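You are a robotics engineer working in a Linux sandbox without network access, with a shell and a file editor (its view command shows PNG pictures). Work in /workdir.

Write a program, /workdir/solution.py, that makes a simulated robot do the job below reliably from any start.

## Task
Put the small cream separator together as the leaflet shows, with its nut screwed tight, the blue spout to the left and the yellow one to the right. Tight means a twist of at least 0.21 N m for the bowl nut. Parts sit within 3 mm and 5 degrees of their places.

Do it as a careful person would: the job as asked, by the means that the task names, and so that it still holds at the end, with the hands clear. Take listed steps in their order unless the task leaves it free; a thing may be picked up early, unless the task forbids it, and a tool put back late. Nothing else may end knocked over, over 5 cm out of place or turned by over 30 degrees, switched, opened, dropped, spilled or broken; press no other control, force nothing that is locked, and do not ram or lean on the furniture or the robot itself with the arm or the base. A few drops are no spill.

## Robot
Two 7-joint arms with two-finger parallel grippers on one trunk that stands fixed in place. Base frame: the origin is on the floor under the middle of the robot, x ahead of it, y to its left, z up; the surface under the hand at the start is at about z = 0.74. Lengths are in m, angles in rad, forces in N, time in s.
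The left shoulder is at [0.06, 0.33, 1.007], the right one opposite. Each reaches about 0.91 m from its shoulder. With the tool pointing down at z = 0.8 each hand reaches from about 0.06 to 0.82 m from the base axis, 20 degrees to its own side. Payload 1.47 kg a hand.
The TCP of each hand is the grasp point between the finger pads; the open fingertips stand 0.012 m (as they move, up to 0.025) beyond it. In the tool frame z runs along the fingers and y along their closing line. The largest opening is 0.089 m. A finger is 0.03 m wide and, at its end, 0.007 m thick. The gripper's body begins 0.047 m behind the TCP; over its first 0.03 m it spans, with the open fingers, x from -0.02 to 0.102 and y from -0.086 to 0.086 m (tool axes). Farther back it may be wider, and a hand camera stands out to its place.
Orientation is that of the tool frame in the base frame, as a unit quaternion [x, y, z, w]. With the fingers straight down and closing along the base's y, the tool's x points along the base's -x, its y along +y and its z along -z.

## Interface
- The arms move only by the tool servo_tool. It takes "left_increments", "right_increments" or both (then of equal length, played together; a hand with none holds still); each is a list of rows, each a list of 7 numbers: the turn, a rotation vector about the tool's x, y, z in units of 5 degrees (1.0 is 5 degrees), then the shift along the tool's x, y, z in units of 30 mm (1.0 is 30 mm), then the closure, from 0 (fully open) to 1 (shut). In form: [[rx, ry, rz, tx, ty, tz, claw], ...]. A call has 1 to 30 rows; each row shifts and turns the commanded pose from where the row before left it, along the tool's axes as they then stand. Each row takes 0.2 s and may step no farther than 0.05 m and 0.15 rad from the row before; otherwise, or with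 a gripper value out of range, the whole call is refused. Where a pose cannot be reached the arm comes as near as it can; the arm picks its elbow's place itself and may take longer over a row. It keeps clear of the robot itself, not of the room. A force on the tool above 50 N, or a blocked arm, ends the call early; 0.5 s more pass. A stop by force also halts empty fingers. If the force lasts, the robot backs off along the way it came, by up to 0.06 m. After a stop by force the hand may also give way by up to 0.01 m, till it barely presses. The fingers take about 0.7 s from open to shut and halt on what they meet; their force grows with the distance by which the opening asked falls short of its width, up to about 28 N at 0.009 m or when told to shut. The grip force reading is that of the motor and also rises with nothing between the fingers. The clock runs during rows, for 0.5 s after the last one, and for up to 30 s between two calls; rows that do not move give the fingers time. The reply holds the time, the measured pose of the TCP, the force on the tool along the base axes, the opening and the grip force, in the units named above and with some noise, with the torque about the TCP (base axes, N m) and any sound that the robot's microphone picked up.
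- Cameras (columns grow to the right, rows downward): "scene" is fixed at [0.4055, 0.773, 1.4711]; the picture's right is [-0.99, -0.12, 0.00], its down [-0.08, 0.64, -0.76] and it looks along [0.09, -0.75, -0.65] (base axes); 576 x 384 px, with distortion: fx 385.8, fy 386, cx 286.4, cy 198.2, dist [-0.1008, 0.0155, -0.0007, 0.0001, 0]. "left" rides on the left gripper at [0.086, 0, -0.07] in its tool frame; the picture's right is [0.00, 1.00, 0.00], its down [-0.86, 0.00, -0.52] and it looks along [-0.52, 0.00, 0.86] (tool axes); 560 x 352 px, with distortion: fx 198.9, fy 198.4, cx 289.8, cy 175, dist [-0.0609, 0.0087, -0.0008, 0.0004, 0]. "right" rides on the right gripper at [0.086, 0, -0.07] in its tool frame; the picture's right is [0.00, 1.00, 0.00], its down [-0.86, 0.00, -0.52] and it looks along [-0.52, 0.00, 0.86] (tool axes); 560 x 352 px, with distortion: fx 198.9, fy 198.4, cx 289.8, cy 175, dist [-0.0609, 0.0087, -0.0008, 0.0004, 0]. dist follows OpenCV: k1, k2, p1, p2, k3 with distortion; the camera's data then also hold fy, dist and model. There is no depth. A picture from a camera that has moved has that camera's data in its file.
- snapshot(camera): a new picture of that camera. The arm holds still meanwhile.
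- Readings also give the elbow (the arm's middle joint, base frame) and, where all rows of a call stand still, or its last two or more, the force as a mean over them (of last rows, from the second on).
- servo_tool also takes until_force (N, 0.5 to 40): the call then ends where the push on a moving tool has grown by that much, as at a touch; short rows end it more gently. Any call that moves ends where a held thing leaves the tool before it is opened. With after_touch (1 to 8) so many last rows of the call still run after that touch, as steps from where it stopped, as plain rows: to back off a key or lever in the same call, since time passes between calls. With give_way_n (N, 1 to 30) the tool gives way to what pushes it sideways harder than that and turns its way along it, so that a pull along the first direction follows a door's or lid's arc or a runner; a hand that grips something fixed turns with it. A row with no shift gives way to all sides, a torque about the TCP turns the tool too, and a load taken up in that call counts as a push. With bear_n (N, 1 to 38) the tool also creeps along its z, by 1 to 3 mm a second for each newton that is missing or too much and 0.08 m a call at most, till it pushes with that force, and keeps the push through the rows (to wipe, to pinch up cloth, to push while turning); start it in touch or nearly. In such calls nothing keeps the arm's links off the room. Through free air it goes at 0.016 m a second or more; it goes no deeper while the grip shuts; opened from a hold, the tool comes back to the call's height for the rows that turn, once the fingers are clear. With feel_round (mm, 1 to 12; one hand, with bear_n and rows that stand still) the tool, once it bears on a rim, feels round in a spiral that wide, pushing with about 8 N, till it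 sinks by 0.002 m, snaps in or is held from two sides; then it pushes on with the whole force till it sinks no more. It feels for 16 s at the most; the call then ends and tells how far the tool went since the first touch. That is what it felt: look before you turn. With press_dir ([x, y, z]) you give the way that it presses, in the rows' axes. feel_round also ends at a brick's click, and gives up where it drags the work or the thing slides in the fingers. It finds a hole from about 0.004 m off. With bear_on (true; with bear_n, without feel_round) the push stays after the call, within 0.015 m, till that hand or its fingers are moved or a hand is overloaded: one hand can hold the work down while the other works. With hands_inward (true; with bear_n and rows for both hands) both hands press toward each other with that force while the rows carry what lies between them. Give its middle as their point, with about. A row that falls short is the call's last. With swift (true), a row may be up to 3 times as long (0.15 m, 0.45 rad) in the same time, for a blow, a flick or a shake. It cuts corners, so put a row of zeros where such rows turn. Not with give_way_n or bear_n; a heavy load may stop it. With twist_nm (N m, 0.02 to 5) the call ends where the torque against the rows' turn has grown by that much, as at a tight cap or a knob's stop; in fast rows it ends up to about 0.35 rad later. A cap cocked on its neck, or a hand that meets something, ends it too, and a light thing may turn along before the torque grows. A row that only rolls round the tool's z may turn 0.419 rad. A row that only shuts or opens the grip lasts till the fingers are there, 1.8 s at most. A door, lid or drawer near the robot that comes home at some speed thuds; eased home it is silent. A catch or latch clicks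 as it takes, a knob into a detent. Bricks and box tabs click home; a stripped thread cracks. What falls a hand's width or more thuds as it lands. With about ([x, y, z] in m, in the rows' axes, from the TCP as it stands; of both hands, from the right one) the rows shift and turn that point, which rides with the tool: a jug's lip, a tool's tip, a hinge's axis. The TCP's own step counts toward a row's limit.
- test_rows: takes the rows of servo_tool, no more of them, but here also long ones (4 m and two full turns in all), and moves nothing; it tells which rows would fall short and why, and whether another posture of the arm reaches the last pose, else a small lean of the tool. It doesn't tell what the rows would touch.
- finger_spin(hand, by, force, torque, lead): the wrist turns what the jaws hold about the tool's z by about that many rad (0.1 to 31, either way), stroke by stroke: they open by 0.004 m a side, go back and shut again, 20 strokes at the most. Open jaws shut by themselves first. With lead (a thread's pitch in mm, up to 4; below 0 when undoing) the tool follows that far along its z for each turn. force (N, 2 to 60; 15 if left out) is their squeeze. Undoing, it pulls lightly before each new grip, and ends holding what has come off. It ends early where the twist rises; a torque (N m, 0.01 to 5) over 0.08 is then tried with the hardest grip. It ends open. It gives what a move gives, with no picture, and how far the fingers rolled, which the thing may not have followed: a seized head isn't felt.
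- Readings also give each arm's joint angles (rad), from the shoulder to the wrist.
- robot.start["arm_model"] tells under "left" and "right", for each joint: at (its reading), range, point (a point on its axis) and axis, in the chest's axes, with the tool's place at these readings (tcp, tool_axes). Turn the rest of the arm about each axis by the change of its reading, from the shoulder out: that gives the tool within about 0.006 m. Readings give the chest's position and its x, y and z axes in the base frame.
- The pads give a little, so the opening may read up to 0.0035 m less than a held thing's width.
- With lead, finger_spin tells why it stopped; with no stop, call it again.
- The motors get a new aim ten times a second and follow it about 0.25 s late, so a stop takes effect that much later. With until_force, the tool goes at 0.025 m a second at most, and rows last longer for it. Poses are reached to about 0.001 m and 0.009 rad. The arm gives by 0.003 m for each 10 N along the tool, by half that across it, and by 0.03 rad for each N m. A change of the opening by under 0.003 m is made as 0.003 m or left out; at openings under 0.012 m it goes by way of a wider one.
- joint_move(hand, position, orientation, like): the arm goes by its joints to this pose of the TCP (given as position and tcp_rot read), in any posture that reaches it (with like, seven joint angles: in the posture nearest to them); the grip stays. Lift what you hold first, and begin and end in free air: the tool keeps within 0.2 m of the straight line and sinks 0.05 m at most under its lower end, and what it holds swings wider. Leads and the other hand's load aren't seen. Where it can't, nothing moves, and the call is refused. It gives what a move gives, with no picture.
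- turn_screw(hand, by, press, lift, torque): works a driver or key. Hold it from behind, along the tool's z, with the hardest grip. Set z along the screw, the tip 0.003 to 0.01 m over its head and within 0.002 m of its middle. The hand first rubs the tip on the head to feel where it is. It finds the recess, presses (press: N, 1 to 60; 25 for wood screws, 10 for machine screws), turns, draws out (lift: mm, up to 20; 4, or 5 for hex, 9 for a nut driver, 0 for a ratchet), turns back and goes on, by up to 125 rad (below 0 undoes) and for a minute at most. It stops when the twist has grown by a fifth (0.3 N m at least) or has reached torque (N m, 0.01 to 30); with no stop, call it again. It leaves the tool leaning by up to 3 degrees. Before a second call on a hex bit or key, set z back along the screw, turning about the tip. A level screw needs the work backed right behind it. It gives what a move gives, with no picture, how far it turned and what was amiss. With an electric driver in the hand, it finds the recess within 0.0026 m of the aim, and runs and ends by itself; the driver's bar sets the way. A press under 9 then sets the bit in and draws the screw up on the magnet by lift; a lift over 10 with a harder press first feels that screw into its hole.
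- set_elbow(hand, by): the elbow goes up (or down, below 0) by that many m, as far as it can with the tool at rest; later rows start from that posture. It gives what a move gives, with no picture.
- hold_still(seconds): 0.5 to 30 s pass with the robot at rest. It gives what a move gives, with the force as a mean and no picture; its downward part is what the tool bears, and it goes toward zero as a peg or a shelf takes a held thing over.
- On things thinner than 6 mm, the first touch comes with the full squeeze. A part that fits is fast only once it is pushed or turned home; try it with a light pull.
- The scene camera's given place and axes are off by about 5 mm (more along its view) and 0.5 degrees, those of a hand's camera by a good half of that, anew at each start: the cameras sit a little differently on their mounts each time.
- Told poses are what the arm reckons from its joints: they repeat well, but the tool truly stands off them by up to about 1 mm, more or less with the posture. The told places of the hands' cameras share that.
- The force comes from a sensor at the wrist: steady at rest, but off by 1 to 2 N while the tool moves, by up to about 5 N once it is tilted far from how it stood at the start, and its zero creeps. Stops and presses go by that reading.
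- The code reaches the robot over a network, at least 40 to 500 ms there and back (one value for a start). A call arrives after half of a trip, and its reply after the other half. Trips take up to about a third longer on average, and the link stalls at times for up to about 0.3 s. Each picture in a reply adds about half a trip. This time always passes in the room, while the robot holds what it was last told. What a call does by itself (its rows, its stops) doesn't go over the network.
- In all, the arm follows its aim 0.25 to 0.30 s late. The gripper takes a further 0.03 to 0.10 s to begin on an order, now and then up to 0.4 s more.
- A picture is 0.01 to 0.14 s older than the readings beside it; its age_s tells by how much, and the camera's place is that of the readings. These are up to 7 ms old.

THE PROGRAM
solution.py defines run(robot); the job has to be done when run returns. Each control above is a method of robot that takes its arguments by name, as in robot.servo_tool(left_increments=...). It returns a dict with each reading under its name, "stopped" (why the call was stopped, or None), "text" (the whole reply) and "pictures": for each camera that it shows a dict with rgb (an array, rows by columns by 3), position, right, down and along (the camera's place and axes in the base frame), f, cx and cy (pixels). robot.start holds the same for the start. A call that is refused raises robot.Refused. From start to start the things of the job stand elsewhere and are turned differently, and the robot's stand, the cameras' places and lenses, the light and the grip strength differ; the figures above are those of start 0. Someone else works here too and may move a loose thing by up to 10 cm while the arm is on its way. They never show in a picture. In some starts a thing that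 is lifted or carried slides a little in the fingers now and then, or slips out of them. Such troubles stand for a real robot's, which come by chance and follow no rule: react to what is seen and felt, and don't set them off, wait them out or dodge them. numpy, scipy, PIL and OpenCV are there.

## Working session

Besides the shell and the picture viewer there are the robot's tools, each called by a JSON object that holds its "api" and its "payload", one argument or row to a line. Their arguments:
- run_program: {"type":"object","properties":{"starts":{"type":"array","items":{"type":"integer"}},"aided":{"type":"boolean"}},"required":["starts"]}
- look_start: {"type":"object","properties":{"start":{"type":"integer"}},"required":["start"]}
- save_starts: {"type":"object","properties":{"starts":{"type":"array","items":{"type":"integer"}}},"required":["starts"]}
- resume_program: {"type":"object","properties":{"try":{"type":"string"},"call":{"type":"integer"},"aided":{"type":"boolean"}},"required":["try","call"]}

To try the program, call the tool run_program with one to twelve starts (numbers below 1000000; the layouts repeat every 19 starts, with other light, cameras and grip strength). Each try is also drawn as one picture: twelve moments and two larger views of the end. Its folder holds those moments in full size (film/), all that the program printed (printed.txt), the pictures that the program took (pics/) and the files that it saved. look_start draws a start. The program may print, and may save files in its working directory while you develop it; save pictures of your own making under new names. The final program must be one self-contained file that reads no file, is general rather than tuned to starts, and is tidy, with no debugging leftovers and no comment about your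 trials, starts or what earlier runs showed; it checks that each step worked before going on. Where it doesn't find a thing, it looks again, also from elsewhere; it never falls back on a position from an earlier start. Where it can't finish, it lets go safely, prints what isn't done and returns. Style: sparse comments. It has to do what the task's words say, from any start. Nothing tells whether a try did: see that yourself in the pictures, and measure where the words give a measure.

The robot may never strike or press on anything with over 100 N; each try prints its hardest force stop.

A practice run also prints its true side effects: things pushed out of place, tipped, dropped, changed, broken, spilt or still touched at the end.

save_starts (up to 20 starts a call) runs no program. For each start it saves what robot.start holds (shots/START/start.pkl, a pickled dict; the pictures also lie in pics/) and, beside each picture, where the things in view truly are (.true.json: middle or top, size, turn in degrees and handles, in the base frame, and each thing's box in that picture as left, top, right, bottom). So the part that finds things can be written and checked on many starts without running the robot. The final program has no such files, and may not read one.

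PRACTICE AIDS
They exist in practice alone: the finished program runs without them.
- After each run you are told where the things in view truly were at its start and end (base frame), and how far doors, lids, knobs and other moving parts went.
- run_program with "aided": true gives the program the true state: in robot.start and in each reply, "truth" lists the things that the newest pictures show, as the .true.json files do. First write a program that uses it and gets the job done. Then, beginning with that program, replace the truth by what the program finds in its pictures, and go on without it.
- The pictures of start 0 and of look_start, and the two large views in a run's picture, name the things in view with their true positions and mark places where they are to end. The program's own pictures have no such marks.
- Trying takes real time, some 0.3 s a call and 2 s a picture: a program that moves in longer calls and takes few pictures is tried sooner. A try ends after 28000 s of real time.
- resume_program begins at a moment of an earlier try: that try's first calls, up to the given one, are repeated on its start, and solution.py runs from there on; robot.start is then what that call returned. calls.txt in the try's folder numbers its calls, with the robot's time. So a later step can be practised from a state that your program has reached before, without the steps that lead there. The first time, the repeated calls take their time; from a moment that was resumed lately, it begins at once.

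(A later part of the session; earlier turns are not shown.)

```bash
cd /workdir; ls; ls src dev; wc -l src/*.py; cat build.sh
```

```text
__pycache__
build.sh
dev
pics
runs
shots
solution.py
src
src_bak1
src_bak2
src_bak3
src_bak4
src_bak5
start0
v
dev:
after.py
afterstats.py
bundle.py
conftest.py
drift.py
droptest.py
e1.py
e2.py
e3.py
e4.py
e5.py
e6.py
e7.py
e8.py
ed.py
edit1.py
edit2.py
edit3.py
edit4.py
edit5.py
edit6.py
edit7.py
final_030.py
final_033.py
fl.py
fliptest.py
flrel.py
geo.py
handshape.py
inhand.py
joints.py
lib.py
lib2.py
lie.py
lie2.py
lie3.py
lie4.py
lietest.py
m1.py
m2.py
m3.py
m4.py
mkresume.py
mount_left.npy
mount_right.npy
notes.py
parks.py
placetest.py
plantest.py
proptest.py
pt2.py
sep.json
showlog.py
slips.py
sp.py
stocktest.py
t.py
tubetest.py
v6.py
v7.py
v8.py
xy_left.pkl
xy_right.pkl

src:
a.py
b.py
c.py
d.py
e.py
z.py
  230 src/a.py
  345 src/b.py
  187 src/c.py
  205 src/d.py
  553 src/e.py
   43 src/z.py
 1563 total
#!/bin/bash
cd /workdir
if [ "$1" = final ]; then cat src/[a-e].py | grep -v '# DEV$' > solution.py; else cat src/[a-e].py src/z.py > solution.py; fi
python -m py_compile solution.py && wc -l solution.py
```

```bash
cd /workdir; cat src/a.py src/c.py
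```

```text
"""Assemble the small cream separator: find, pick, seat and check each part in the leaflet's order."""
from collections import Counter
from dataclasses import dataclass, replace
from functools import cache
from itertools import pairwise, product

import cv2
import numpy as np
from scipy.optimize import least_squares
from scipy.spatial.transform import Rotation

MM = 0.001
TABLE = 0.74
NEAREST = 0.22
UP = np.array([0.0, 0.0, 1.0])
PEG_SEAT = 0.0275
TUBE_RADIUS = 0.008
FULL_OPENING = 0.0889
CAMERA_PLACE = np.array([0.0862, 0.0, -0.0698])
CAMERA_AXES = Rotation.from_matrix(np.array([[0, 1, 0], [-0.8557, 0, -0.5174], [-0.5174, 0, 0.8557]]).T).as_matrix()
WOOD = np.array([135.0, 108.0, 82.0])


def turn(vector):
    return Rotation.from_rotvec(vector).as_matrix()


def wrap(angle):
    return (angle + np.pi) % (2 * np.pi) - np.pi


def heading(angle):
    return np.stack([np.cos(angle), np.sin(angle), 0 * angle], -1)


def norm(vectors):
    return np.linalg.norm(vectors, axis=-1)


class Shape:
    """A body of revolution, given in mm as (radius, height over its foot).

    rings: the circles it is spotted by; edges: further circles for fitting; face: circles that show its colour.
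    bright_rim: its circles bound a thin bright band, the inner one being given by a negative radius.
    under: the same for its underside, if it can lie upside down.
    """

    def __init__(self, colour, outline, rings, face, edges=(), bright_rim=False, under=None):
        self.bright_rim = bright_rim
        self.colour, self.spread = np.array(COLOURS[colour])
        self.outline, self.rings, self.face = np.array(outline) * MM, np.array(rings) * MM, np.array(face) * MM
        self.edges = np.array([*rings, *edges]) * MM
        self.radius, self.height = self.outline.max(0)
        self.under = under and Shape(colour, outline, **under)


# Mean and spread of log(R/G), log(B/G) and log brightness, all taken against the table's wood.
COLOURS = {
    'wood': [(0, 0, 0), (0.05, 0.07, 0.35)],
    'red': [(0.65, 0.12, -0.6), (0.25, 0.15, 0.6)],
    'grey': [(-0.14, 0.15, -0.66), (0.08, 0.09, 0.3)],
    'steel': [(-0.16, 0.18, 0.4), (0.08, 0.09, 0.55)],
    'copper': [(0.3, -0.3, -0.1), (0.14, 0.17, 0.6)],
    'brass': [(0.03, -0.45, 0.1), (0.12, 0.25, 0.7)],
    'blue': [(-0.65, 0.68, -0.4), (0.32, 0.24, 0.7)],
    'yellow': [(0.06, -1.0, -0.1), (0.13, 0.5, 0.7)],
    'white': [(-0.15, 0.15, 0.7), (0.07, 0.08, 0.3)],
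    'green': [(-0.64, -0.27, 0.0), (0.2, 0.16, 0.5)],
}
SPOUT = dict(outline=[(26.5, 23), (42, 5), (42, 0), (45, 0), (45, 6), (49, 6), (49, 28), (45.7, 28), (45, 7), (26.5, 24.8)],
             rings=[(49.1, 28.2), (45.7, 28.2), (26.5, 24.8)], face=[(31, 21), (38, 15), (47, 28)], edges=[(48.9, 6)],
             under=dict(rings=[(45, 0), (42, 0), (26.5, 23.5)], face=[(31, 18), (37, 11)], edges=[(49, 6), (49, 28)]))
SHAPES = {
    'separator': Shape('red', [(0, 166), (5, 166), (5, 92), (34, 92), (34, 97.5), (37.3, 97.5), (37.3, 85), (45.8, 85),
                               (45.8, 122), (50, 122), (50, 80), (30, 60), (30, 0)],
                       rings=[(50, 122.1), (45.75, 122), (37.3, 97.4)], face=[(47.5, 122), (45.5, 116)], edges=[(5, 166.5)]),
    'carrier': Shape('grey', [(6, 0), (27.7, 0), (27.7, 2), (15.2, 15.5), (9.6, 15.5), (9.6, 43), (8.6, 46), (6, 46)],
                     rings=[(27.7, 0.7)], face=[(12, 16), (18, 13), (23, 7)], edges=[(15.15, 15.5), (8.6, 46), (6.1, 46)]),
    'disc': Shape('steel', [(27.6, 0), (27.6, 2.5), (15, 16.8), (10.3, 16.8), (10.3, 14), (13, 14)],
                  rings=[(27.6, 2.5), (15, 16.8), (10.3, 16.8)], face=[(13, 16.8), (18, 13), (23, 7)]),
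    'necked disc': Shape('copper', [(27.5, 0), (27.5, 2.3), (15, 16.8), (13.6, 16.8), (13.6, 31), (10.3, 31), (10.3, 14)],
                         rings=[(27.5, 2.3), (13.6, 31), (10.25, 31)], face=[(12, 31), (18, 13), (23, 7)]),
    'hood': Shape('steel', [(33, 0), (33, 33), (19, 50), (19, 62), (6.3, 62), (6.3, 48), (16, 48), (31, 30)],
                  rings=[(19.1, 62), (6.3, 62), (33, 32.9)], face=[(10, 62), (15, 62), (26, 40)],
                  edges=[(33, 0), (18.9, 50.2)]),
    'nut': Shape('brass', [(6, 0), (14.7, 0), (14.7, 13), (6, 13)],
                 rings=[(14.8, 13), (5.9, 13.1)], face=[(9, 13), (12, 13)], edges=[(14.6, 0.1)]),
    'blue spout': Shape('blue', **SPOUT),
    'yellow spout': Shape('yellow', **SPOUT),
    'chamber': Shape('white', [(45, 0), (45, 6), (49, 6), (49, 8.7), (25.5, 18), (25.5, 44), (24.7, 46), (22.8, 46),
                               (22.8, 18), (0, 18), (0, 6), (42, 6), (42, 0)],
                     rings=[(49.25, 8.7), (24.7, 46.4)], face=[(32, 15), (38, 13), (44, 10)]),
    'float': Shape('green', [(0, 0), (20.6, 0), (20.6, 7.6), (6, 7.6), (6, 25.7), (0, 25.7)],
                   rings=[(20.6, 7.6)], face=[(3, 26), (11, 8), (17, 8)], edges=[(20.6, 0.9), (6, 25.7)]),
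    'tank': Shape('steel', [(0, 0), (29, 0), (29, 10), (52, 12), (66, 40), (66, 64), (64, 64), (64, 40), (50, 15), (0, 13)],
                  rings=[(66, 64)], face=[(20, 14), (35, 14), (50, 20)], edges=[(-64.3, 64)], bright_rim=True,
                  under=dict(rings=[(29, 0), (26, 0), (66.2, 64)], face=[(12, 0), (40, 11), (55, 18)])),
}
# The angles from the vertical, in degrees, at which a part that has fallen on its side comes to rest.
SIDE_LEANS = {'carrier': [113], 'necked disc': [116], 'hood': [90, 116], 'nut': [90], 'blue spout': [90], 'yellow spout': [90],
              'chamber': [123], 'float': [129]}


@dataclass(eq=False)
class Thing:
    """A part with the place of its foot's middle, and its axes: z up, x along a spout's tube."""
    name: str
    foot: np.ndarray
    axes: np.ndarray

    @property
    def shape(self):
        return SHAPES[self.name]

    @property
    def bearing(self):
        return np.arctan2(self.axes[1, 0], self.axes[0, 0])

    @property
    def height(self):
        return self.foot[2] - TABLE

    @property
    def lean(self):
        return np.arccos(np.clip(self.axes[2, 2], -1, 1))

    @property
    def leans_towards(self):
        return np.arctan2(self.axes[1, 2], self.axes[0, 2])

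    @property
    def inverted(self):
        return self.lean > np.radians(145)

    @property
    def lying(self):
        return self.lean > np.radians(65) and not self.inverted

    @property
    def slant(self):
        """The least turn that takes the vertical along the axis of a part that stands on either end."""
        axis = UP if self.lying else self.axes[:, 2] * np.sign(self.axes[2, 2])
        return Rotation.align_vectors(axis, UP)[0].as_matrix()

    @property
    def span(self):
        """The heights of its lowest and its highest point over the table."""
        r, z = self.shape.outline.T
        middle, half = self.height + z * self.axes[2, 2], r * np.sin(self.lean)
        return (middle - half).min(), (middle + half).max()

    @property
    def stacked(self):
        return self.span[0] > 0.06

    def side_to(self, eye):
        return self.shape.under if self.shape.under and (eye - self.foot) @ self.axes[:, 2] < 0 else self.shape

    def points(self, local):
        return self.foot + local @ self.axes.T

    def moved(self, change):
        return replace(self, foot=self.foot + change[:3], axes=turn(change[3:]) @ self.axes)

    def rested(self, x, y, lean, swing=0.0, height=0.0):
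        """The part tipped to this lean and swung about the vertical, with its middle over (x, y)."""
        axes = turn(swing * UP) @ turn((lean - self.lean) * heading(self.leans_towards + np.pi / 2)) @ self.axes
        thing = replace(self, foot=np.array([x, y, TABLE]) - self.shape.height / 2 * axes[:, 2], axes=axes)
        return replace(thing, foot=thing.foot + (height - thing.span[0]) * UP)

    def seen_from(self, place, axes):
        return replace(self, foot=(self.foot - place) @ axes, axes=axes.T @ self.axes)

    def carried_by(self, place, axes):
        return replace(self, foot=place + axes @ self.foot, axes=axes @ self.axes)

    def limbs(self, eye):
        """Points, 3 mm apart, and tangents of the straight lines that bound the body's cones as the eye sees them."""
        x, y, z = (eye - self.foot) @ self.axes
        points, tangents = [np.zeros((0, 3))], [np.zeros((0, 3))]
        for (r0, z0), (r1, z1) in pairwise(self.shape.outline):
            slope = (r1 - r0) / (z1 - z0) if z1 > z0 else np.inf
            cosine = (r0 + slope * (z - z0)) / np.hypot(x, y)
            for side in (1, -1) if abs(cosine) < 1 else ():
                outward = heading(np.arctan2(y, x) + side * np.arccos(cosine))
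                along = np.arange(MM, z1 - z0, 3 * MM / np.hypot(1, slope))[:, None]
                points.append((r0 + 0.2 * MM + slope * along) * outward + (z0 + along) * UP)
                tangents.append(np.tile(slope * outward + UP, (len(along), 1)))
        return np.concatenate(points), np.concatenate(tangents)

    def hides(self, points, eye):
        """Which lines from the points to the eye cut one of the cones that make up the body."""
        start = (points - self.foot) @ self.axes
        ray = (eye - points) @ self.axes
        length = norm(ray)
        ray = ray / length[:, None]
        (r0, z0), (r1, z1) = self.shape.outline.T[:, :, None], np.roll(self.shape.outline, -1, 0).T[:, :, None]
        rise = np.where(abs(z1 - z0) < 1e-5, 1e-5, z1 - z0)
        slope = (r1 - r0) / rise
        u, v = r0 + slope * (start[:, 2] - z0), slope * ray[:, 2]
        a = (ray[:, :2] ** 2).sum(1) - v * v
        b = (start[:, :2] * ray[:, :2]).sum(1) - u * v
        square = b * b - a * ((start[:, :2] ** 2).sum(1) - u * u)
        t = (np.array([-1, 1])[:, None, None] * np.sqrt(np.maximum(square, 0)) - b) / (a + 1e-15)
        along = (start[:, 2] + t * ray[:, 2] - z0) / rise
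        return ((square > 0) & (along >= 0) & (along <= 1) & (t > 3 * MM) & (t < length)).any((0, 1))


def standing(name, x, y, height=0.0, bearing=0.0, inverted=False):
    sign = -1 if inverted else 1
    return Thing(name, np.array([x, y, TABLE + height + inverted * SHAPES[name].height]), turn(bearing * UP) * [1, sign, sign])


def fingertip(opening):
    """How far the fingertips stand beyond the TCP."""
    return np.interp(opening, [0, 0.018, 0.036, 0.058, 0.075, 0.089], [0.0247, 0.0253, 0.0246, 0.0216, 0.0172, 0.0123])


def hand_boxes(opening):
    """The fingers, their links and the body as (low, high) corners in the tool frame."""
    y, z = opening / 2, fingertip(opening)
    side = np.array([[[-0.0155, y, z - 0.018], [0.0155, y + 0.007, z]],
                     [[-0.0155, y, z - 0.041], [0.0155, y + 0.012, z - 0.018]],
                     [[-0.0155, y, z - 0.054], [0.0155, y + 0.019, z - 0.041]],
                     [[-0.018, 0.8 * y, -0.06], [0.018, y + 0.028, z - 0.054]],
                     [[-0.018, 0.5 * y, -0.08], [0.018, y + 0.042, z - 0.063]]])
    body = np.array([[[-0.038, -0.06, -0.16], [0.038, 0.06, -0.050]]])
    return np.concatenate([side, np.sort(side * [1, -1, 1], axis=1), body])



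# ---------------------------------------------------------------- moving

class Trouble(Exception):
    """A step went wrong in a way that is worth another try."""


def pointing(yaw, tilt=0.0):
    """Tool axes with the camera towards yaw and the fingertips leaning that way by tilt."""
    return turn(yaw * UP) @ turn([0, -tilt, 0]) @ np.diag([1.0, -1.0, -1.0])


def yaw_of(axes):
    return np.arctan2(axes[0, 1], -axes[1, 1])


class Arm:
    REACH = 0.636

    def __init__(self, robot, side):
        self.robot, self.side = robot, side
        self.sign = 1 if side == 'left' else -1
        self.shoulder = np.add(robot.start['chest position'], robot.start['arm_model'][side]['point'][0])
        self.mount = np.zeros(6)
        self.read(robot.start)
        self.aim = self.pose
        self.claw = max(0.0, 1 - self.opening / FULL_OPENING)
        self.grasp = self.held = None
        self.parked = False

    def read(self, reply):
        self.reply = reply
        self.place = np.array(reply[f'{self.side}_position'])
        self.axes = Rotation.from_quat(reply[f'{self.side}_tcp_rot']).as_matrix()
        self.opening = reply[f'{self.side}_grip_width']

    @property
    def pose(self):
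        return self.place, self.axes

    @property
    def load(self):
        return self.held.carried_by(*self.pose)

    def holding(self, thing):
        """The tool's pose at which the held part stands as the thing does."""
        axes = thing.axes @ self.held.axes.T
        return thing.foot - axes @ self.held.foot, axes

    def azimuth(self, place):
        return np.arctan2(*(place - self.shoulder)[1::-1])

    def roll(self, place, axes):
        """The wrist's turn from the middle of its range, where the camera faces away from the shoulder."""
        return wrap(yaw_of(axes) - self.azimuth(place))

    def stretch(self, place, axes):
        """The distance from the shoulder to the wrist."""
        wrist = place - 0.2468 * axes[:, 2] - self.shoulder
        along = wrist @ axes[:, 2]
        return np.hypot(along, norm(wrist - along * axes[:, 2]) - 0.076)

    def within_reach(self, place, axes):
        while self.stretch(place, axes) > self.REACH + 4 * MM and norm((place - self.shoulder)[:2]) > 0.3:
            place = place - 2 * MM * heading(self.azimuth(place))
        return place, axes

    def move(self, *poses, step=0.04, **guard):
        """Go through the poses in straight lines. Tells whether a guard ended the move."""
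        rows, (place, axes) = [], self.aim
        for goal, goal_axes in poses:
            rotation = Rotation.from_matrix(axes.T @ goal_axes).as_rotvec()
            count = max(1, int(np.ceil(max(norm(goal - place) / step, norm(rotation) / 0.13))))
            for _ in range(count):
                shift = axes.T @ (goal - place) / count
                rows.append([*map(float, rotation / count / np.radians(5)), *map(float, shift / 0.03), self.claw])
                axes = axes @ turn(rotation / count)
            place = goal
        self.aim, self.parked = (place, axes), False
        for first in range(0, len(rows), 30):
            self.read(self.robot.servo_tool(**{f'{self.side}_increments': rows[first:first + 30]}, **guard))
            stopped, short = self.reply['stopped'], 'out of reach' in self.reply['text']
            if stopped or short or 'bear_n' in guard:
                self.aim = self.pose
            if self.grasp and self.opening < self.grasp.width / 3:
                self.grasp = None
                raise Trouble(f'the {self.held.name} slipped out of the fingers')
            if stopped and guard:
                return True
            if stopped or short and norm(self.place - place) > 5 * MM:
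                raise Trouble(f'the {self.side} arm did not get there: {stopped or "out of reach"}')
        # The robot's own aim creeps away from the sum of the rows.
        self.aim = (self.aim[0] + self.place) / 2, Rotation.from_matrix([self.aim[1], self.axes]).mean().as_matrix()
        return False

    def route(self, place, axes):
        """Poses on the way to this one, within reach and without turning the wrist through its stop."""
        start, start_axes = self.aim
        joint = self.sign * self.reply[f'{self.side}_joint angles'][6]
        first = self.azimuth(start) + joint + wrap(self.roll(start, start_axes) - joint)
        last = self.azimuth(place) + self.roll(place, axes)
        lean, end_lean = turn(-first * UP) @ start_axes, turn(-last * UP) @ axes
        change = Rotation.from_matrix(lean.T @ end_lean).as_rotvec()
        count = int(max(norm(place - start) / 0.036, (abs(last - first) + norm(change)) / 0.125)) + 1
        return [self.within_reach(start + t * (place - start), turn((first + t * (last - first)) * UP) @ lean @ turn(t * change))
                for t in np.linspace(0, 1, count + 1)[1:]]

    def ascend(self, level):
        place, axes = self.aim
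        if place[2] < level - 2 * MM:
            self.move(*self.route(np.r_[place[:2], level], axes))

    def travel(self, place, axes, level, feeling=False):
        """Go up to the level, across and down to the pose; if feeling, tells whether something was touched going down."""
        self.ascend(level)
        over = np.r_[place[:2], max(level, place[2])]
        down = [self.within_reach(over + t * (place - over), axes) for t in np.linspace(0, 1, int(norm(place - over) / 0.03) + 2)[1:]]
        self.move(*self.route(over, axes), *([] if feeling else down))
        return feeling and self.move(*down, step=5 * MM, until_force=4)

    def rise(self, by, step=0.02, **guard):
        return self.move((self.aim[0] + by * UP, self.aim[1]), step=step, **guard)

    def lower(self, place, axes, gently=6 * MM):
        """Go down to the pose, the last part slowly. Tells whether something was touched."""
        start = self.aim[0]
        way = norm(place - start)
        left = np.r_[np.arange(0, gently, 1.5 * MM), np.arange(gently, way, 3.5 * MM)]
        return self.move(*((place + (start - place) * rest / way, axes) for rest in left[left < way][::-1]), until_force=3.5)

    def centre(self, point, over):
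        """Bring a point that rides with the tool exactly over a place; the hop takes up the joints' slack."""
        for _ in range(3):
            error = (over - self.place - self.axes @ point) * [1, 1, 0]
            if norm(error) < 0.45 * MM:
                break
            place, axes = self.aim[0] + 0.8 * error, self.aim[1]
            self.move((place + 3 * MM * UP, axes), (place, axes), (place, axes))

    def set_opening(self, opening):
        self.claw = float(np.clip(1 - opening / FULL_OPENING, 0, 1))
        self.move(self.aim)

    def wring(self, torque):
        """Grip, turn clockwise in small steps up to this torque or till the fingers slip, and tell the most that was reached."""
        zero, opening, most = self.reply[f'{self.side}_ft_torque'][2], self.opening, 0
        self.set_opening(0)
        for _ in range(14):
            self.move((self.aim[0], turn(-0.045 * UP) @ self.aim[1]))
            most = max(most, self.reply[f'{self.side}_ft_torque'][2] - zero)
            if most >= torque:
                break
        self.set_opening(opening)
        return most

    def look(self):
        self.read(self.robot.hold_still(seconds=0.5))
        picture = self.robot.snapshot(camera=self.side)['pictures'][self.side]
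        return View(picture, *self.pose, self.opening, self.mount)

    def look_twice(self):
        """Pictures from here and from farther back, which together tell heights."""
        first, (place, axes) = self.look(), self.aim
        self.move(self.within_reach(place - 0.06 * heading(yaw_of(axes)), axes))
        return [first, self.look()]

    def let_go(self):
        grasp, self.grasp = self.grasp, None
        self.set_opening(self.opening + grasp.release)

    def face_inward(self, meeting):
        """Stand beside the meeting place with the fingers towards the other hand."""
        beside = meeting + [0, self.sign * 0.17, 0]
        self.travel(beside, pointing(0), beside[2])
        self.move((beside, turn([-self.sign * np.pi / 2, 0, 0]) @ pointing(0)))

    def face_down(self, meeting):
        (place, axes), beside = self.aim, meeting + [0, self.sign * 0.17, 0]
        if axes[2, 2] > -0.9 and norm(place - beside) < 0.25:
            self.move((place - 0.04 * axes[:, 2], axes), (beside, axes), (beside, pointing(0)))

    def park(self):
        if not self.parked:
            place = np.array([0.26, self.sign * 0.48, 1.08])
            self.travel(place, pointing(0), max(1.06, self.aim[0][2]))
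            self.parked = True
```

```bash
cd /workdir; cat src/d.py
```

```text
# ---------------------------------------------------------------- planning

@dataclass
class Grasp:
    """Lengths in mm. The pads meet the part at a height over its foot, and at a depth behind the fingertips."""
    width: float
    height: float
    depth: float
    approach: float = 16
    release: float = 7
    ahead: float = 0
    aside: float = 0
    pick_tilt: float = 20
    seat_tilt: float = 20
    cost: float = 0
    lying: bool = False

    def __post_init__(self):
        for length in 'width', 'height', 'depth', 'approach', 'release', 'ahead', 'aside':
            setattr(self, length, getattr(self, length) * MM)

    def contact(self):
        return (fingertip(self.width) - self.depth) * UP

    def pose(self, thing, yaw, tilt):
        slant = thing.slant
        axes = slant @ pointing(yaw, tilt)
        contact = thing.points(self.height * UP) - self.ahead * slant @ heading(yaw) - self.aside * axes[:, 1]
        return contact - axes @ self.contact(), axes

    def opening(self, thing):
        return self.width + (self.release + 2 * MM if thing.stacked else self.approach)


SPOUT_GRASPS = [Grasp(16, 15, 9, ahead=68, pick_tilt=15, seat_tilt=10),
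                *(Grasp(5.5, 24, 3.5, 7, 7, aside=side * 46.3, pick_tilt=15, seat_tilt=15, cost=1.5) for side in (1, -1))]
GRASPS = {
    'carrier': [Grasp(19.4, 34, 10, pick_tilt=35)],
    'disc': [Grasp(54.7, 1.2, 4.4, approach=14, release=5, seat_tilt=10),
             Grasp(54.7, 1.2, 1.0, approach=8, release=5, pick_tilt=0, cost=9)],
    'necked disc': [Grasp(27, 25, 6, pick_tilt=25)],
    'hood': [Grasp(36.5, 56, 6, pick_tilt=25)],
    'nut': [Grasp(29.6, 8.5, 4.5, pick_tilt=10, seat_tilt=10)],
    'blue spout': SPOUT_GRASPS,
    'yellow spout': SPOUT_GRASPS,
    'chamber': [Grasp(52, 35, 10, pick_tilt=25, seat_tilt=25)],
    'float': [Grasp(12.9, 22, 4, release=3.6, pick_tilt=40, seat_tilt=0)],
    'tank': [Grasp(6, 56, 8, 20, 9, aside=side * 62.5, pick_tilt=25, seat_tilt=25) for side in (1, -1)],
}
UNDER_SPOUT_GRASPS = [SPOUT_GRASPS[0], *(Grasp(27.2, 24, 3, 8, 7, aside=side * 35.4, pick_tilt=0, cost=1.5) for side in (1, -1))]
UNDER_GRASPS = {'blue spout': UNDER_SPOUT_GRASPS, 'yellow spout': UNDER_SPOUT_GRASPS, 'tank': [Grasp(58, 4.5, 4.5, pick_tilt=15)]}
SIDE_GRASPS = {name: Grasp(*lengths, approach=14, release=14, pick_tilt=0 if name == 'chamber' else 60, lying=True)
               for name, *lengths in [('carrier', 55.4, 1, 6), ('necked disc', 55, 1, 6), ('hood', 66, 16, 8), ('nut', 29.6, 6.5, 4),
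                                      ('blue spout', 28, 14, -38), ('yellow spout', 28, 14, -38), ('chamber', 52, 38, 6),
                                      ('float', 41.2, 4, 5)]}


def grasps(thing):
    return (UNDER_GRASPS if thing.inverted else GRASPS)[thing.name]


@dataclass
class Plan:
    cost: float
    arm: Arm
    grasp: Grasp = None
    tilt: float = 0
    yaw: float = 0
    goal: Thing = None


def cheapest(plans):
    return min((plan for plan in plans if plan.cost < np.inf), key=lambda plan: plan.cost, default=None)


def posts(things, pegs):
    """Upright cylinders (x, y, radius, top) that enclose what stands on the table."""
    found = [(*peg, radius, TABLE + top) for peg in pegs for radius, top in ((0.009, 0.048), (0.05, 0.012))]
    for thing in things:
        x, y, z = thing.foot
        for radius, height in thing.shape.outline[thing.shape.outline[:, 0] > 0]:
            middle = thing.points(height * UP)
            found.append((*middle[:2], radius, middle[2] + radius * np.sin(thing.lean)))
        if thing.name == 'separator':
            found += [(x, y, 0.08, z + 0.012), (x + 0.06, y, 0.035, z + 0.076), (x + 0.09, y, 0.025, z + 0.05)]
        found += tube_posts(thing)
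    return np.array(found).reshape(-1, 4)


def tube_posts(thing):
    along = np.arange(0.055, 0.1, 0.01) if 'spout' in thing.name else []
    return [(x, y, 0.009, z + 0.008) for x, y, z in (thing.points(np.array([r, 0, 0.015])) for r in along)]


@cache
def hand_points(opening):
    """Points on the lower faces of the fingers, the hand, its camera, the box on its back and the wrist."""
    boxes = [*hand_boxes(opening), [[0.04, -0.025, -0.1], [0.105, 0.025, -0.05]], [[-0.06, -0.03, -0.13], [-0.03, 0.03, -0.083]]]
    faces = [(low, high, 0.013) for low, high in boxes] + [([-0.13, -0.08], [0.045, 0.08, -0.195], 0.03)]
    return np.concatenate([np.stack(np.meshgrid(*(np.linspace(low[k], high[k], int((high[k] - low[k]) / step) + 2) for k in (0, 1)),
                                                high[2]), -1).reshape(-1, 3) for low, high, step in faces])


def clearance(points, obstacles):
    obstacles = obstacles[norm(obstacles[:, :2] - points[:, :2].mean(0)) < obstacles[:, 2] + 1.5 * (obstacles[:, 3] - TABLE) + 0.1]
    beside = norm(points[:, None, :2] - obstacles[:, :2]) - obstacles[:, 2]
    return np.maximum(beside, points[:, None, 2] - obstacles[:, 3]).min(initial=1)


class Planner:
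    """Chooses the hand, the grasp and the tool's yaw and tilt with which a part gets from here to there."""
    YAWS = np.radians(np.arange(-180, 180, 10))

    def __init__(self, arms, others, pegs, back, failed, least_room):
        self.arms, self.posts, self.back = arms, posts(others, pegs), back
        self.failed, self.least_room = failed, least_room

    def cost(self, arm, grasp, thing, pose):
        place, axes = pose
        stacked = thing.stacked
        headroom = 0.045 + max(0, 0.14 - thing.height) if stacked else 0.075
        stretch = max(arm.stretch(place, axes), arm.stretch(place + headroom * UP, axes))
        roll = abs(arm.roll(place, axes))
        if stretch > arm.REACH or roll > 2.35 or arm.sign * place[1] < -0.2:
            return np.inf
        cost = 30 * max(0, stretch - 0.58) + 20 * max(0, 0.25 - stretch) + 0.15 * roll ** 2
        cost += sum(4 for other, (there, way) in self.failed if other is arm and norm(there - place) < 0.03 and way[:, 1] @ axes[:, 1] > 0.9)
        if stacked:
            return cost
        opening = grasp.opening(thing)
        points = place + hand_points(opening) @ axes.T
        if (points[:, 2] - 0.1 * (fingertip(opening) - hand_points(opening)[:, 2])).min() < TABLE - MM:
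            return np.inf
        room = clearance(points, np.vstack([self.posts, *(tube_posts(thing) if grasp.aside else [])]))
        overhang = (points[:, 0] - 0.5 * (points[:, 2] - TABLE)).max() - self.back
        return cost + 250 * max(0, 0.014 - room) + 40 * max(0, overhang) if room > self.least_room else np.inf

    def best(self, thing, goal):
        """The cheapest plan, or None. Only a spout has to end with the goal's bearing."""
        if thing.lying:
            return self.righting(thing)
        plans = []
        for arm, grasp in product(self.arms, grasps(thing)):
            if grasp.depth > grasp.height and min(thing.height, goal.height) < 0.02:
                continue
            most = min(grasp.pick_tilt, grasp.seat_tilt) if goal.stacked else grasp.pick_tilt
            for tilt in np.radians(np.arange(0, most + 1, 5)):
                picks = [(self.cost(arm, grasp, thing, grasp.pose(thing, yaw, tilt)), yaw)
                         for yaw in ([thing.bearing + np.pi] if grasp.ahead else self.YAWS)]
                if 'spout' in thing.name:
                    options = [(*pick, goal.bearing - thing.bearing) for pick in picks]
                else:
                    options = [(*min(picks), end - min(picks)[1]) for end in self.YAWS]
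                for cost, yaw, swing in options:
                    if cost < np.inf:
                        end = standing(goal.name, *goal.foot[:2], goal.span[0], thing.bearing + swing, goal.inverted)
                        cost += self.cost(arm, grasp, end, grasp.pose(end, yaw + swing, tilt))
                        plans.append(Plan(cost + grasp.cost + 3 * tilt + 0.1 * abs(wrap(swing)), arm, grasp, tilt, yaw, end))
        return cheapest(plans)

    def righting(self, thing):
        """The cheapest way to take a lying part. The farther the hand leans over its top, the more it can be raised."""
        grasp, plans = SIDE_GRASPS[thing.name], []
        for arm, side, over in product(self.arms, (1, -1), np.radians(np.arange(-grasp.pick_tilt, grasp.pick_tilt + 1, 10))):
            if 'spout' in thing.name:
                yaw, tilt, short = thing.leans_towards + side * np.pi / 2, over, 0
            else:
                yaw, tilt = thing.leans_towards + (side < 0) * np.pi, -side * (thing.lean - np.pi / 2 + over)
                short = np.clip((0.1 if side > 0 else 0.5) - over, 0, 0.6)
            cost = self.cost(arm, grasp, thing, grasp.pose(thing, yaw, tilt))
            plans.append(Plan(cost + 2 * abs(tilt) + 8 * short, arm, grasp, tilt, yaw))
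        return cheapest(plans)

    def fits(self, thing, margin=0.012):
        """Whether the thing can stand there."""
        own = posts([thing], [])
        return (norm(own[:, None, :2] - self.posts[:, :2]) - own[:, None, 2] - self.posts[:, 2]).min() > margin

    def by_way_of(self, thing, goal, spots):
        """The cheapest plan to a spot on the table from which the goal can be reached, or None."""
        plans = []
        for x, y in spots if self.best(thing, thing) else []:
            for swing in (0, -0.8, 0.8) if 'spout' in thing.name else (0,):
                rest = standing(thing.name, x, y, bearing=goal.bearing + swing)
                first = self.fits(rest) and self.best(thing, rest)
                second = first and self.best(first.goal, goal)
                if second:
                    plans.append(replace(first, cost=first.cost + second.cost))
            if len(plans) >= 4:
                break
        return cheapest(plans)

    def resting_place(self, arm, spots):
        """Where and how this arm can best stand what it holds on the table, or None."""
        plans, load = [], arm.load
        leans, height = (np.radians(np.arange(15, 130, 10)), 0.006) if arm.grasp.lying else ([np.pi * load.inverted], 0)
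        for x, y in spots:
            rests = [load.rested(x, y, lean, swing, height) for lean, swing in product(leans, self.YAWS[::2])]
            plan = cheapest([Plan(self.cost(arm, arm.grasp, rest, arm.holding(rest)) + 8 * rest.lean, arm, goal=rest)
                             for rest in rests if self.fits(rest)])
            plans += [plan] if plan else []
            if len(plans) >= 12:
                break
        return cheapest(plans).goal if plans else None
```

```bash
cd /workdir; sed -n 1,290p src/e.py
```

```text
# ---------------------------------------------------------------- the job

@dataclass
class Step:
    """Heights in mm: of the part's seat, of the rim it has to get past, and of its opening over its own foot."""
    name: str
    seat: float
    rim: float
    hole: float = 0
    bearing: float = 0

    def __post_init__(self):
        self.seat, self.rim, self.hole = self.seat * MM, self.rim * MM, self.hole * MM


LEAFLET = [Step('carrier', 92, 166), *(Step('disc', 96 + 4 * k, 138, 14) for k in range(5)), Step('necked disc', 116, 138, 14),
           Step('hood', 92, 166, 48), Step('nut', 163, 166), Step('blue spout', 116, 122, bearing=np.pi / 2),
           Step('yellow spout', 138, 144, bearing=-np.pi / 2), Step('chamber', 160, 166), Step('float', 178, 206),
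           Step('tank', 196, 206)]
NUT_TIGHT = 0.154
NUT_TWIST = 0.21
NUT_PITCH = 1.5
LOWEST_OVER_SPINDLE = TABLE + 0.121


def raised(thing, height):
    return replace(thing, foot=np.r_[thing.foot[:2], TABLE + height])


def sits(thing, goal):
    """Whether the part is at its place, as far as pictures can tell."""
    error = thing.foot - goal.foot
    if thing.name == 'float':
        return norm(error[:2]) < 5 * MM and error[2] < 0.012
    turned = 'spout' in thing.name and abs(wrap(thing.bearing - goal.bearing)) > np.radians(3)
    sideways, high = (4 * MM, 6 * MM) if thing.shape.radius < 0.04 else (2.6 * MM, 2.8 * MM)
    return norm(error[:2]) < sideways and error[2] < high and thing.lean < np.radians(6) and not turned


class Job:
    def __init__(self, robot):
        self.robot = robot
        self.arms = [Arm(robot, side) for side in ('left', 'right')]
        self.stack, self.loose, self.taken, self.pegs, self.views, self.failed = [], [], [], [], [], []
        self.handled = False

    @property
    def centre(self):
        return self.stack[0].foot

    @property
    def todo(self):
        return LEAFLET[max(0, len(self.stack) - 1):]

    @property
    def top(self):
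        return max(thing.span[1] for thing in self.stack + self.loose)

    @property
    def level(self):
        """The height at which an empty hand clears everything."""
        return TABLE + self.top + 0.05

    @property
    def handiest(self):
        return min(self.arms, key=lambda arm: norm(arm.shoulder - self.centre))

    def goal(self, step):
        return standing(step.name, *self.centre[:2], step.seat, step.bearing)

    def apart_from(self, thing):
        return [other for other in self.stack + self.loose if other is not thing]

    def use(self, arm):
        for other in self.arms:
            if other is not arm:
                other.park()

    # ---- finding things

    def find_separator(self):
        views = [View(self.robot.start['pictures'][arm.side], *arm.pose, arm.opening, arm.mount) for arm in self.arms]
        for arm in self.arms:
            arm.set_opening(0.002)
            arm.park()
        for arm in [*self.arms, None]:
            found = [pair for view in views for pair in candidates('separator', [view], [], np.array([0.55, 0.05]), 0.3)]
            rating, separator = max(found, key=lambda pair: pair[0], default=(0, None))
            if rating > 0.2:
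                self.stack = [separator]
                return
            if arm:
                self.use(arm)
                arm.travel(np.array([0.48, arm.sign * 0.12, 1.05]), pointing(0, 0.5), 1.05)
                views = [arm.look()]
        raise Trouble('the separator was not found')

    def overview(self, arm, shift=(0, 0)):
        """Pictures of this arm's half of the table, from high enough to clear a part lost on the stack."""
        self.use(arm)
        views, level = [], self.level + 0.05
        arm.ascend(level)
        arm.claw = 0.98
        for side in 0.37, 0.11:
            place = self.centre + [shift[0] - 0.03, arm.sign * side + shift[1], 0]
            arm.travel(np.r_[place[:2], level], pointing(0, 0.49), level)
            views.append(arm.look())
        return views

    def calibrate(self):
        found = []
        for arm in self.arms:
            views = self.overview(arm)
            self.views += views
            for offset in 0, 0.3:
                for roll in np.array([-2.0, -0.7, 0.7, 2.0]) * -arm.sign + offset:
                    yaw = arm.azimuth(self.centre) + roll
                    place = self.centre - 0.02 * heading(yaw)
                    arm.travel(np.r_[place[:2], self.level], pointing(yaw), self.level)
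                    views.append(arm.look())
                separator = calibrate(self.stack[0], views, arm.mount)
                if separator:
                    break
            else:
                raise Trouble(f'the {arm.side} camera does not show the separator')
            found.append(separator.foot)
            note('calibrated', arm.side, separator.foot, arm.mount * 1e3, [rate(separator, [v]) for v in views])  # DEV
        self.stack = [standing('separator', *np.mean(found, 0)[:2])]

    def missing(self):
        names = [step.name for step in self.todo]
        for thing in self.loose:
            names.remove(thing.name)
        return names

    def take_stock(self):
        """Find the parts that are still to go on, as far as the overview pictures show them."""
        self.loose = []
        sightings = [pair for name in set(self.missing()) for pair in candidates(name, self.views, self.stack)]
        if self.handled and SHAPES[self.todo[0].name].under:
            sightings += candidates(self.todo[0].name, self.views, self.stack, inverted=True)
        for _, thing in sorted(sightings, key=lambda pair: -pair[0]):
            others = self.stack + self.loose
            if thing.name in self.missing() and not overlaps(thing, others):
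                thing = fit([thing], [shifts(4, 4, 0)], self.views, others)[0]
                if 'spout' in thing.name:
                    thing = aim_tube(thing, self.views, others)
                if thing: note('  sight', thing.name, thing.foot, np.degrees(thing.bearing), rate(thing, self.views, others))  # DEV
                if thing and rate(thing, self.views, others) > CLEARLY:
                    self.loose.append(thing)
        self.pegs += [thing.foot[:2] for thing in self.loose
                      if thing.span[0] > 0.02 and all(norm(peg - thing.foot[:2]) > 0.02 for peg in self.pegs)]

    def survey(self, fresh=True):
        """Look over the table, from further places as long as parts are missing."""
        if fresh:
            self.views = []
        for shift in [(0, 0), (-0.08, 0.05), (0.04, -0.06)]:
            if shift != (0, 0) or fresh:
                self.views += [view for arm in sorted(self.arms, key=lambda arm: arm.parked) for view in self.overview(arm, shift)]
            self.take_stock()
            if self.handled:
                self.review_table()
                self.review_stack()
            if not self.missing():
                break

    def review_table(self):
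        """See whether the part in work leans or lies somewhere, if it is missing or was seen standing only poorly."""
        name, views = self.todo[0].name, self.views[-4:]
        known = [(thing, rate(thing, views, self.apart_from(thing))) for thing in self.loose if thing.name == name]
        rival, rating = (None, 0) if name in self.missing() else min(known, key=lambda pair: pair[1])
        if rating > 1.5 * CLEARLY:
            return
        others = self.apart_from(rival)
        obstacles, found = posts(others, self.pegs), propped(name, views, others)
        if name in SIDE_LEANS:
            found += fallen(name, views, others, lambda place: clearance(place[None] + 0.003 * UP, obstacles) > 0)
        note('propped', name, rating, [(r, t.foot * 1e3, np.degrees(t.lean)) for t, r in sorted(found, key=lambda p: -p[1])[:1] + sorted([p for p in found if not p[0].lying], key=lambda p: -p[1])[:1]])  # DEV
        thing, better = max(found, key=lambda pair: pair[1], default=(None, 0))
        if better > max(rating, 0.25) + 0.08:
            if 'spout' in name:
                thing = aim_tube(thing, views, others) or thing.lying and thing
            if thing:
                self.loose = [other for other in self.loose if other is not rival] + [thing]

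    def review_stack(self):
        """See whether the part in work lies on the separator, or else whether it has moved the one beneath."""
        arm, goal, top = self.handiest, self.goal(self.todo[0]), self.stack[-1]
        lost, exposed = goal.name in self.missing(), 'spout' in top.name or top.name == 'chamber'
        if not lost and not exposed:
            return
        self.use(arm)
        level = self.level + 0.05
        arm.travel(np.r_[self.centre[:2], level], pointing(arm.azimuth(self.centre)), level)
        views = arm.look_twice()
        seen = lost and self.find_on_stack(goal, views, FAINTLY + 0.05)
        if seen and (goal.name != 'disc' or seen.height > goal.height - 2.7 * MM):
            self.loose.append(seen)
        elif exposed:
            self.stack.pop()
            goal = self.goal(self.todo[0])
            seen = self.find_on_stack(goal, views, 2 * FAINTLY)
            if not seen:
                self.take_stock()
            elif not sits(seen, goal):
                self.loose.append(seen)
            if goal.name in self.missing():
                self.stack.append(top)

    def find_on_stack(self, goal, views, least=FAINTLY):
        """The part as the pictures show it at or near the goal, or None."""
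        offset = np.r_[self.stack_offset(views, [goal]), 0, 0, 0]
        x, y, z, roll, pitch, _ = np.eye(6)
        near, far, tilts = np.arange(-4, 5) * MM, np.arange(-12, 13, 2) * MM, np.linspace(-0.24, 0.24, 5)
        for changes in (lattice((x, near), (y, near), (z, np.arange(-10 if goal.name == 'nut' else 0, 7, 2) * MM)),
                        lattice((x, far), (y, far), (z, np.arange(0, 31, 3) * MM), (roll, tilts), (pitch, tilts))):
            seen, rating = track(goal.moved(offset), changes, [*shifts(1.5, 1.5, 1.5), 0.01 * roll, 0.01 * pitch], views, self.stack)
            note('after', goal.name, (seen.moved(-offset).foot - goal.foot) * 1e3, 'lean', np.degrees(seen.lean), 'turn', 0, rating)  # DEV
            if rating > least:
                if 'spout' in goal.name:
                    seen = aim_tube(seen, views, self.stack) or seen
                    note('bearing', np.degrees(seen.bearing))  # DEV
                truth_note(None, seen.moved(-offset))  # DEV
                return seen.moved(-offset)
        return None

    def stack_offset(self, views, others):
        """How far off its reckoned place these pictures show the separator, if enough of that is in sight."""
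        separator, others = self.stack[0], self.stack[1:] + others
        if min(len(view.contour(separator, others)[0]) for view in views) < 70:
            return np.zeros(3)
        return fit([separator], [shifts(1.5, 1.5, 0)], views, others)[0].foot - separator.foot

    def confirm(self, thing, view):
        """The part as a picture from close above shows it, or None if it is no longer there."""
        others = self.apart_from(thing)
        x, y = np.eye(6)[:2]
        near = np.arange(-20, 21) * MM
        seen, rating = track(thing, lattice((x, near), (y, near)), shifts(3, 3, 0), [view], others)
        note('confirm', thing.name, (seen.foot, (seen.foot - thing.foot) * 1e3, np.degrees(seen.bearing), rating))  # DEV
        if rating < 0.17 or norm(seen.foot - thing.foot) > 6 * MM:
            return None
        if 'spout' in thing.name and not thing.lying:
            seen = aim_tube(seen, [view], others) or seen
        return seen if abs(wrap(seen.bearing - thing.bearing)) < 0.12 else None

    def inspect(self, arm, view):
        """Update the held part's pose from the picture; it may have slid or swung in the fingers."""
        thing = arm.load
        x, y, z = arm.axes.T
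        lever = thing.foot - arm.place - arm.axes @ arm.grasp.contact()
        slide, sink, swing, sag = np.r_[x, 0, 0, 0], np.r_[z, 0, 0, 0], np.r_[np.cross(y, lever), y], np.r_[np.cross(x, lever), x]
        loose = bool(arm.grasp.aside) or thing.name == 'disc'
        changes = lattice((slide, np.arange(-6, 7) * MM), (sink, np.arange(-6, 13) * MM), (swing, np.linspace(-0.24, 0.24, 9)),
                          (sag, np.linspace(-0.18, 0.18, 7) if loose else [0]))
        freedom = [1.5 * MM * slide, 1.5 * MM * sink, 0.7 * MM * np.r_[y, 0, 0, 0], 0.012 * swing, (0.03 if loose else 0.003) * sag]
        thing, rating = track(thing, changes, freedom, [view])
        if 'spout' in thing.name and arm.grasp.aside:
            thing = aim_tube(thing, [view], [], span=0.5) or thing
        now = thing.seen_from(*arm.pose)  # DEV
        note('inspect', now.foot * 1e3, 'change', (now.foot - arm.held.foot) * 1e3, 'rot', np.degrees(Rotation.from_matrix(now.axes @ arm.held.axes.T).as_rotvec()), rating)  # DEV
        truth_note(arm, thing)  # DEV
        if rating < 0.08:
            raise Trouble(f'the {thing.name} does not sit right in the fingers')
        arm.held = thing.seen_from(*arm.pose)

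    # ---- handling things

    def planner(self, thing, least_room=2 * MM):
        pegs = [peg for peg in self.pegs if norm(peg - thing.foot[:2]) > 0.02 or thing.span[0] < 0.02]
        return Planner(self.arms, self.apart_from(thing), pegs, self.centre[0] + 0.2, self.failed, least_room)

    def plan(self, thing, goal):
        """The planner's outlines are generous, so a tight fit is tried by touch where nothing else is left."""
        for least_room in 2 * MM, -8 * MM:
            planner = self.planner(thing, least_room)
            plan = planner.best(thing, goal) or planner.by_way_of(thing, goal, self.free_spots(thing))
            if plan:
                return plan
        raise LookupError(f'no hand can take the {thing.name} where it stands')

    def free_spots(self, thing):
        """Places where the overview pictures show bare table or a part since taken, those between the shoulders first."""
        spots = np.mgrid[-0.16:0.11:0.03, -0.45:0.46:0.03].reshape(2, -1).T + self.centre[:2]
        patch = circles(np.outer([0.4, 0.8, 1.2], [thing.shape.radius, 0]), 12)[0]
        for spot in spots[np.argsort(norm(spots - [0.45, 0]))]:
            points = patch + [*spot, TABLE]
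            bare = [view.visible(points, []) & (likeness(view.sample(view.project(points), view.tone), *COLOURS['wood']) > 0.2)
```

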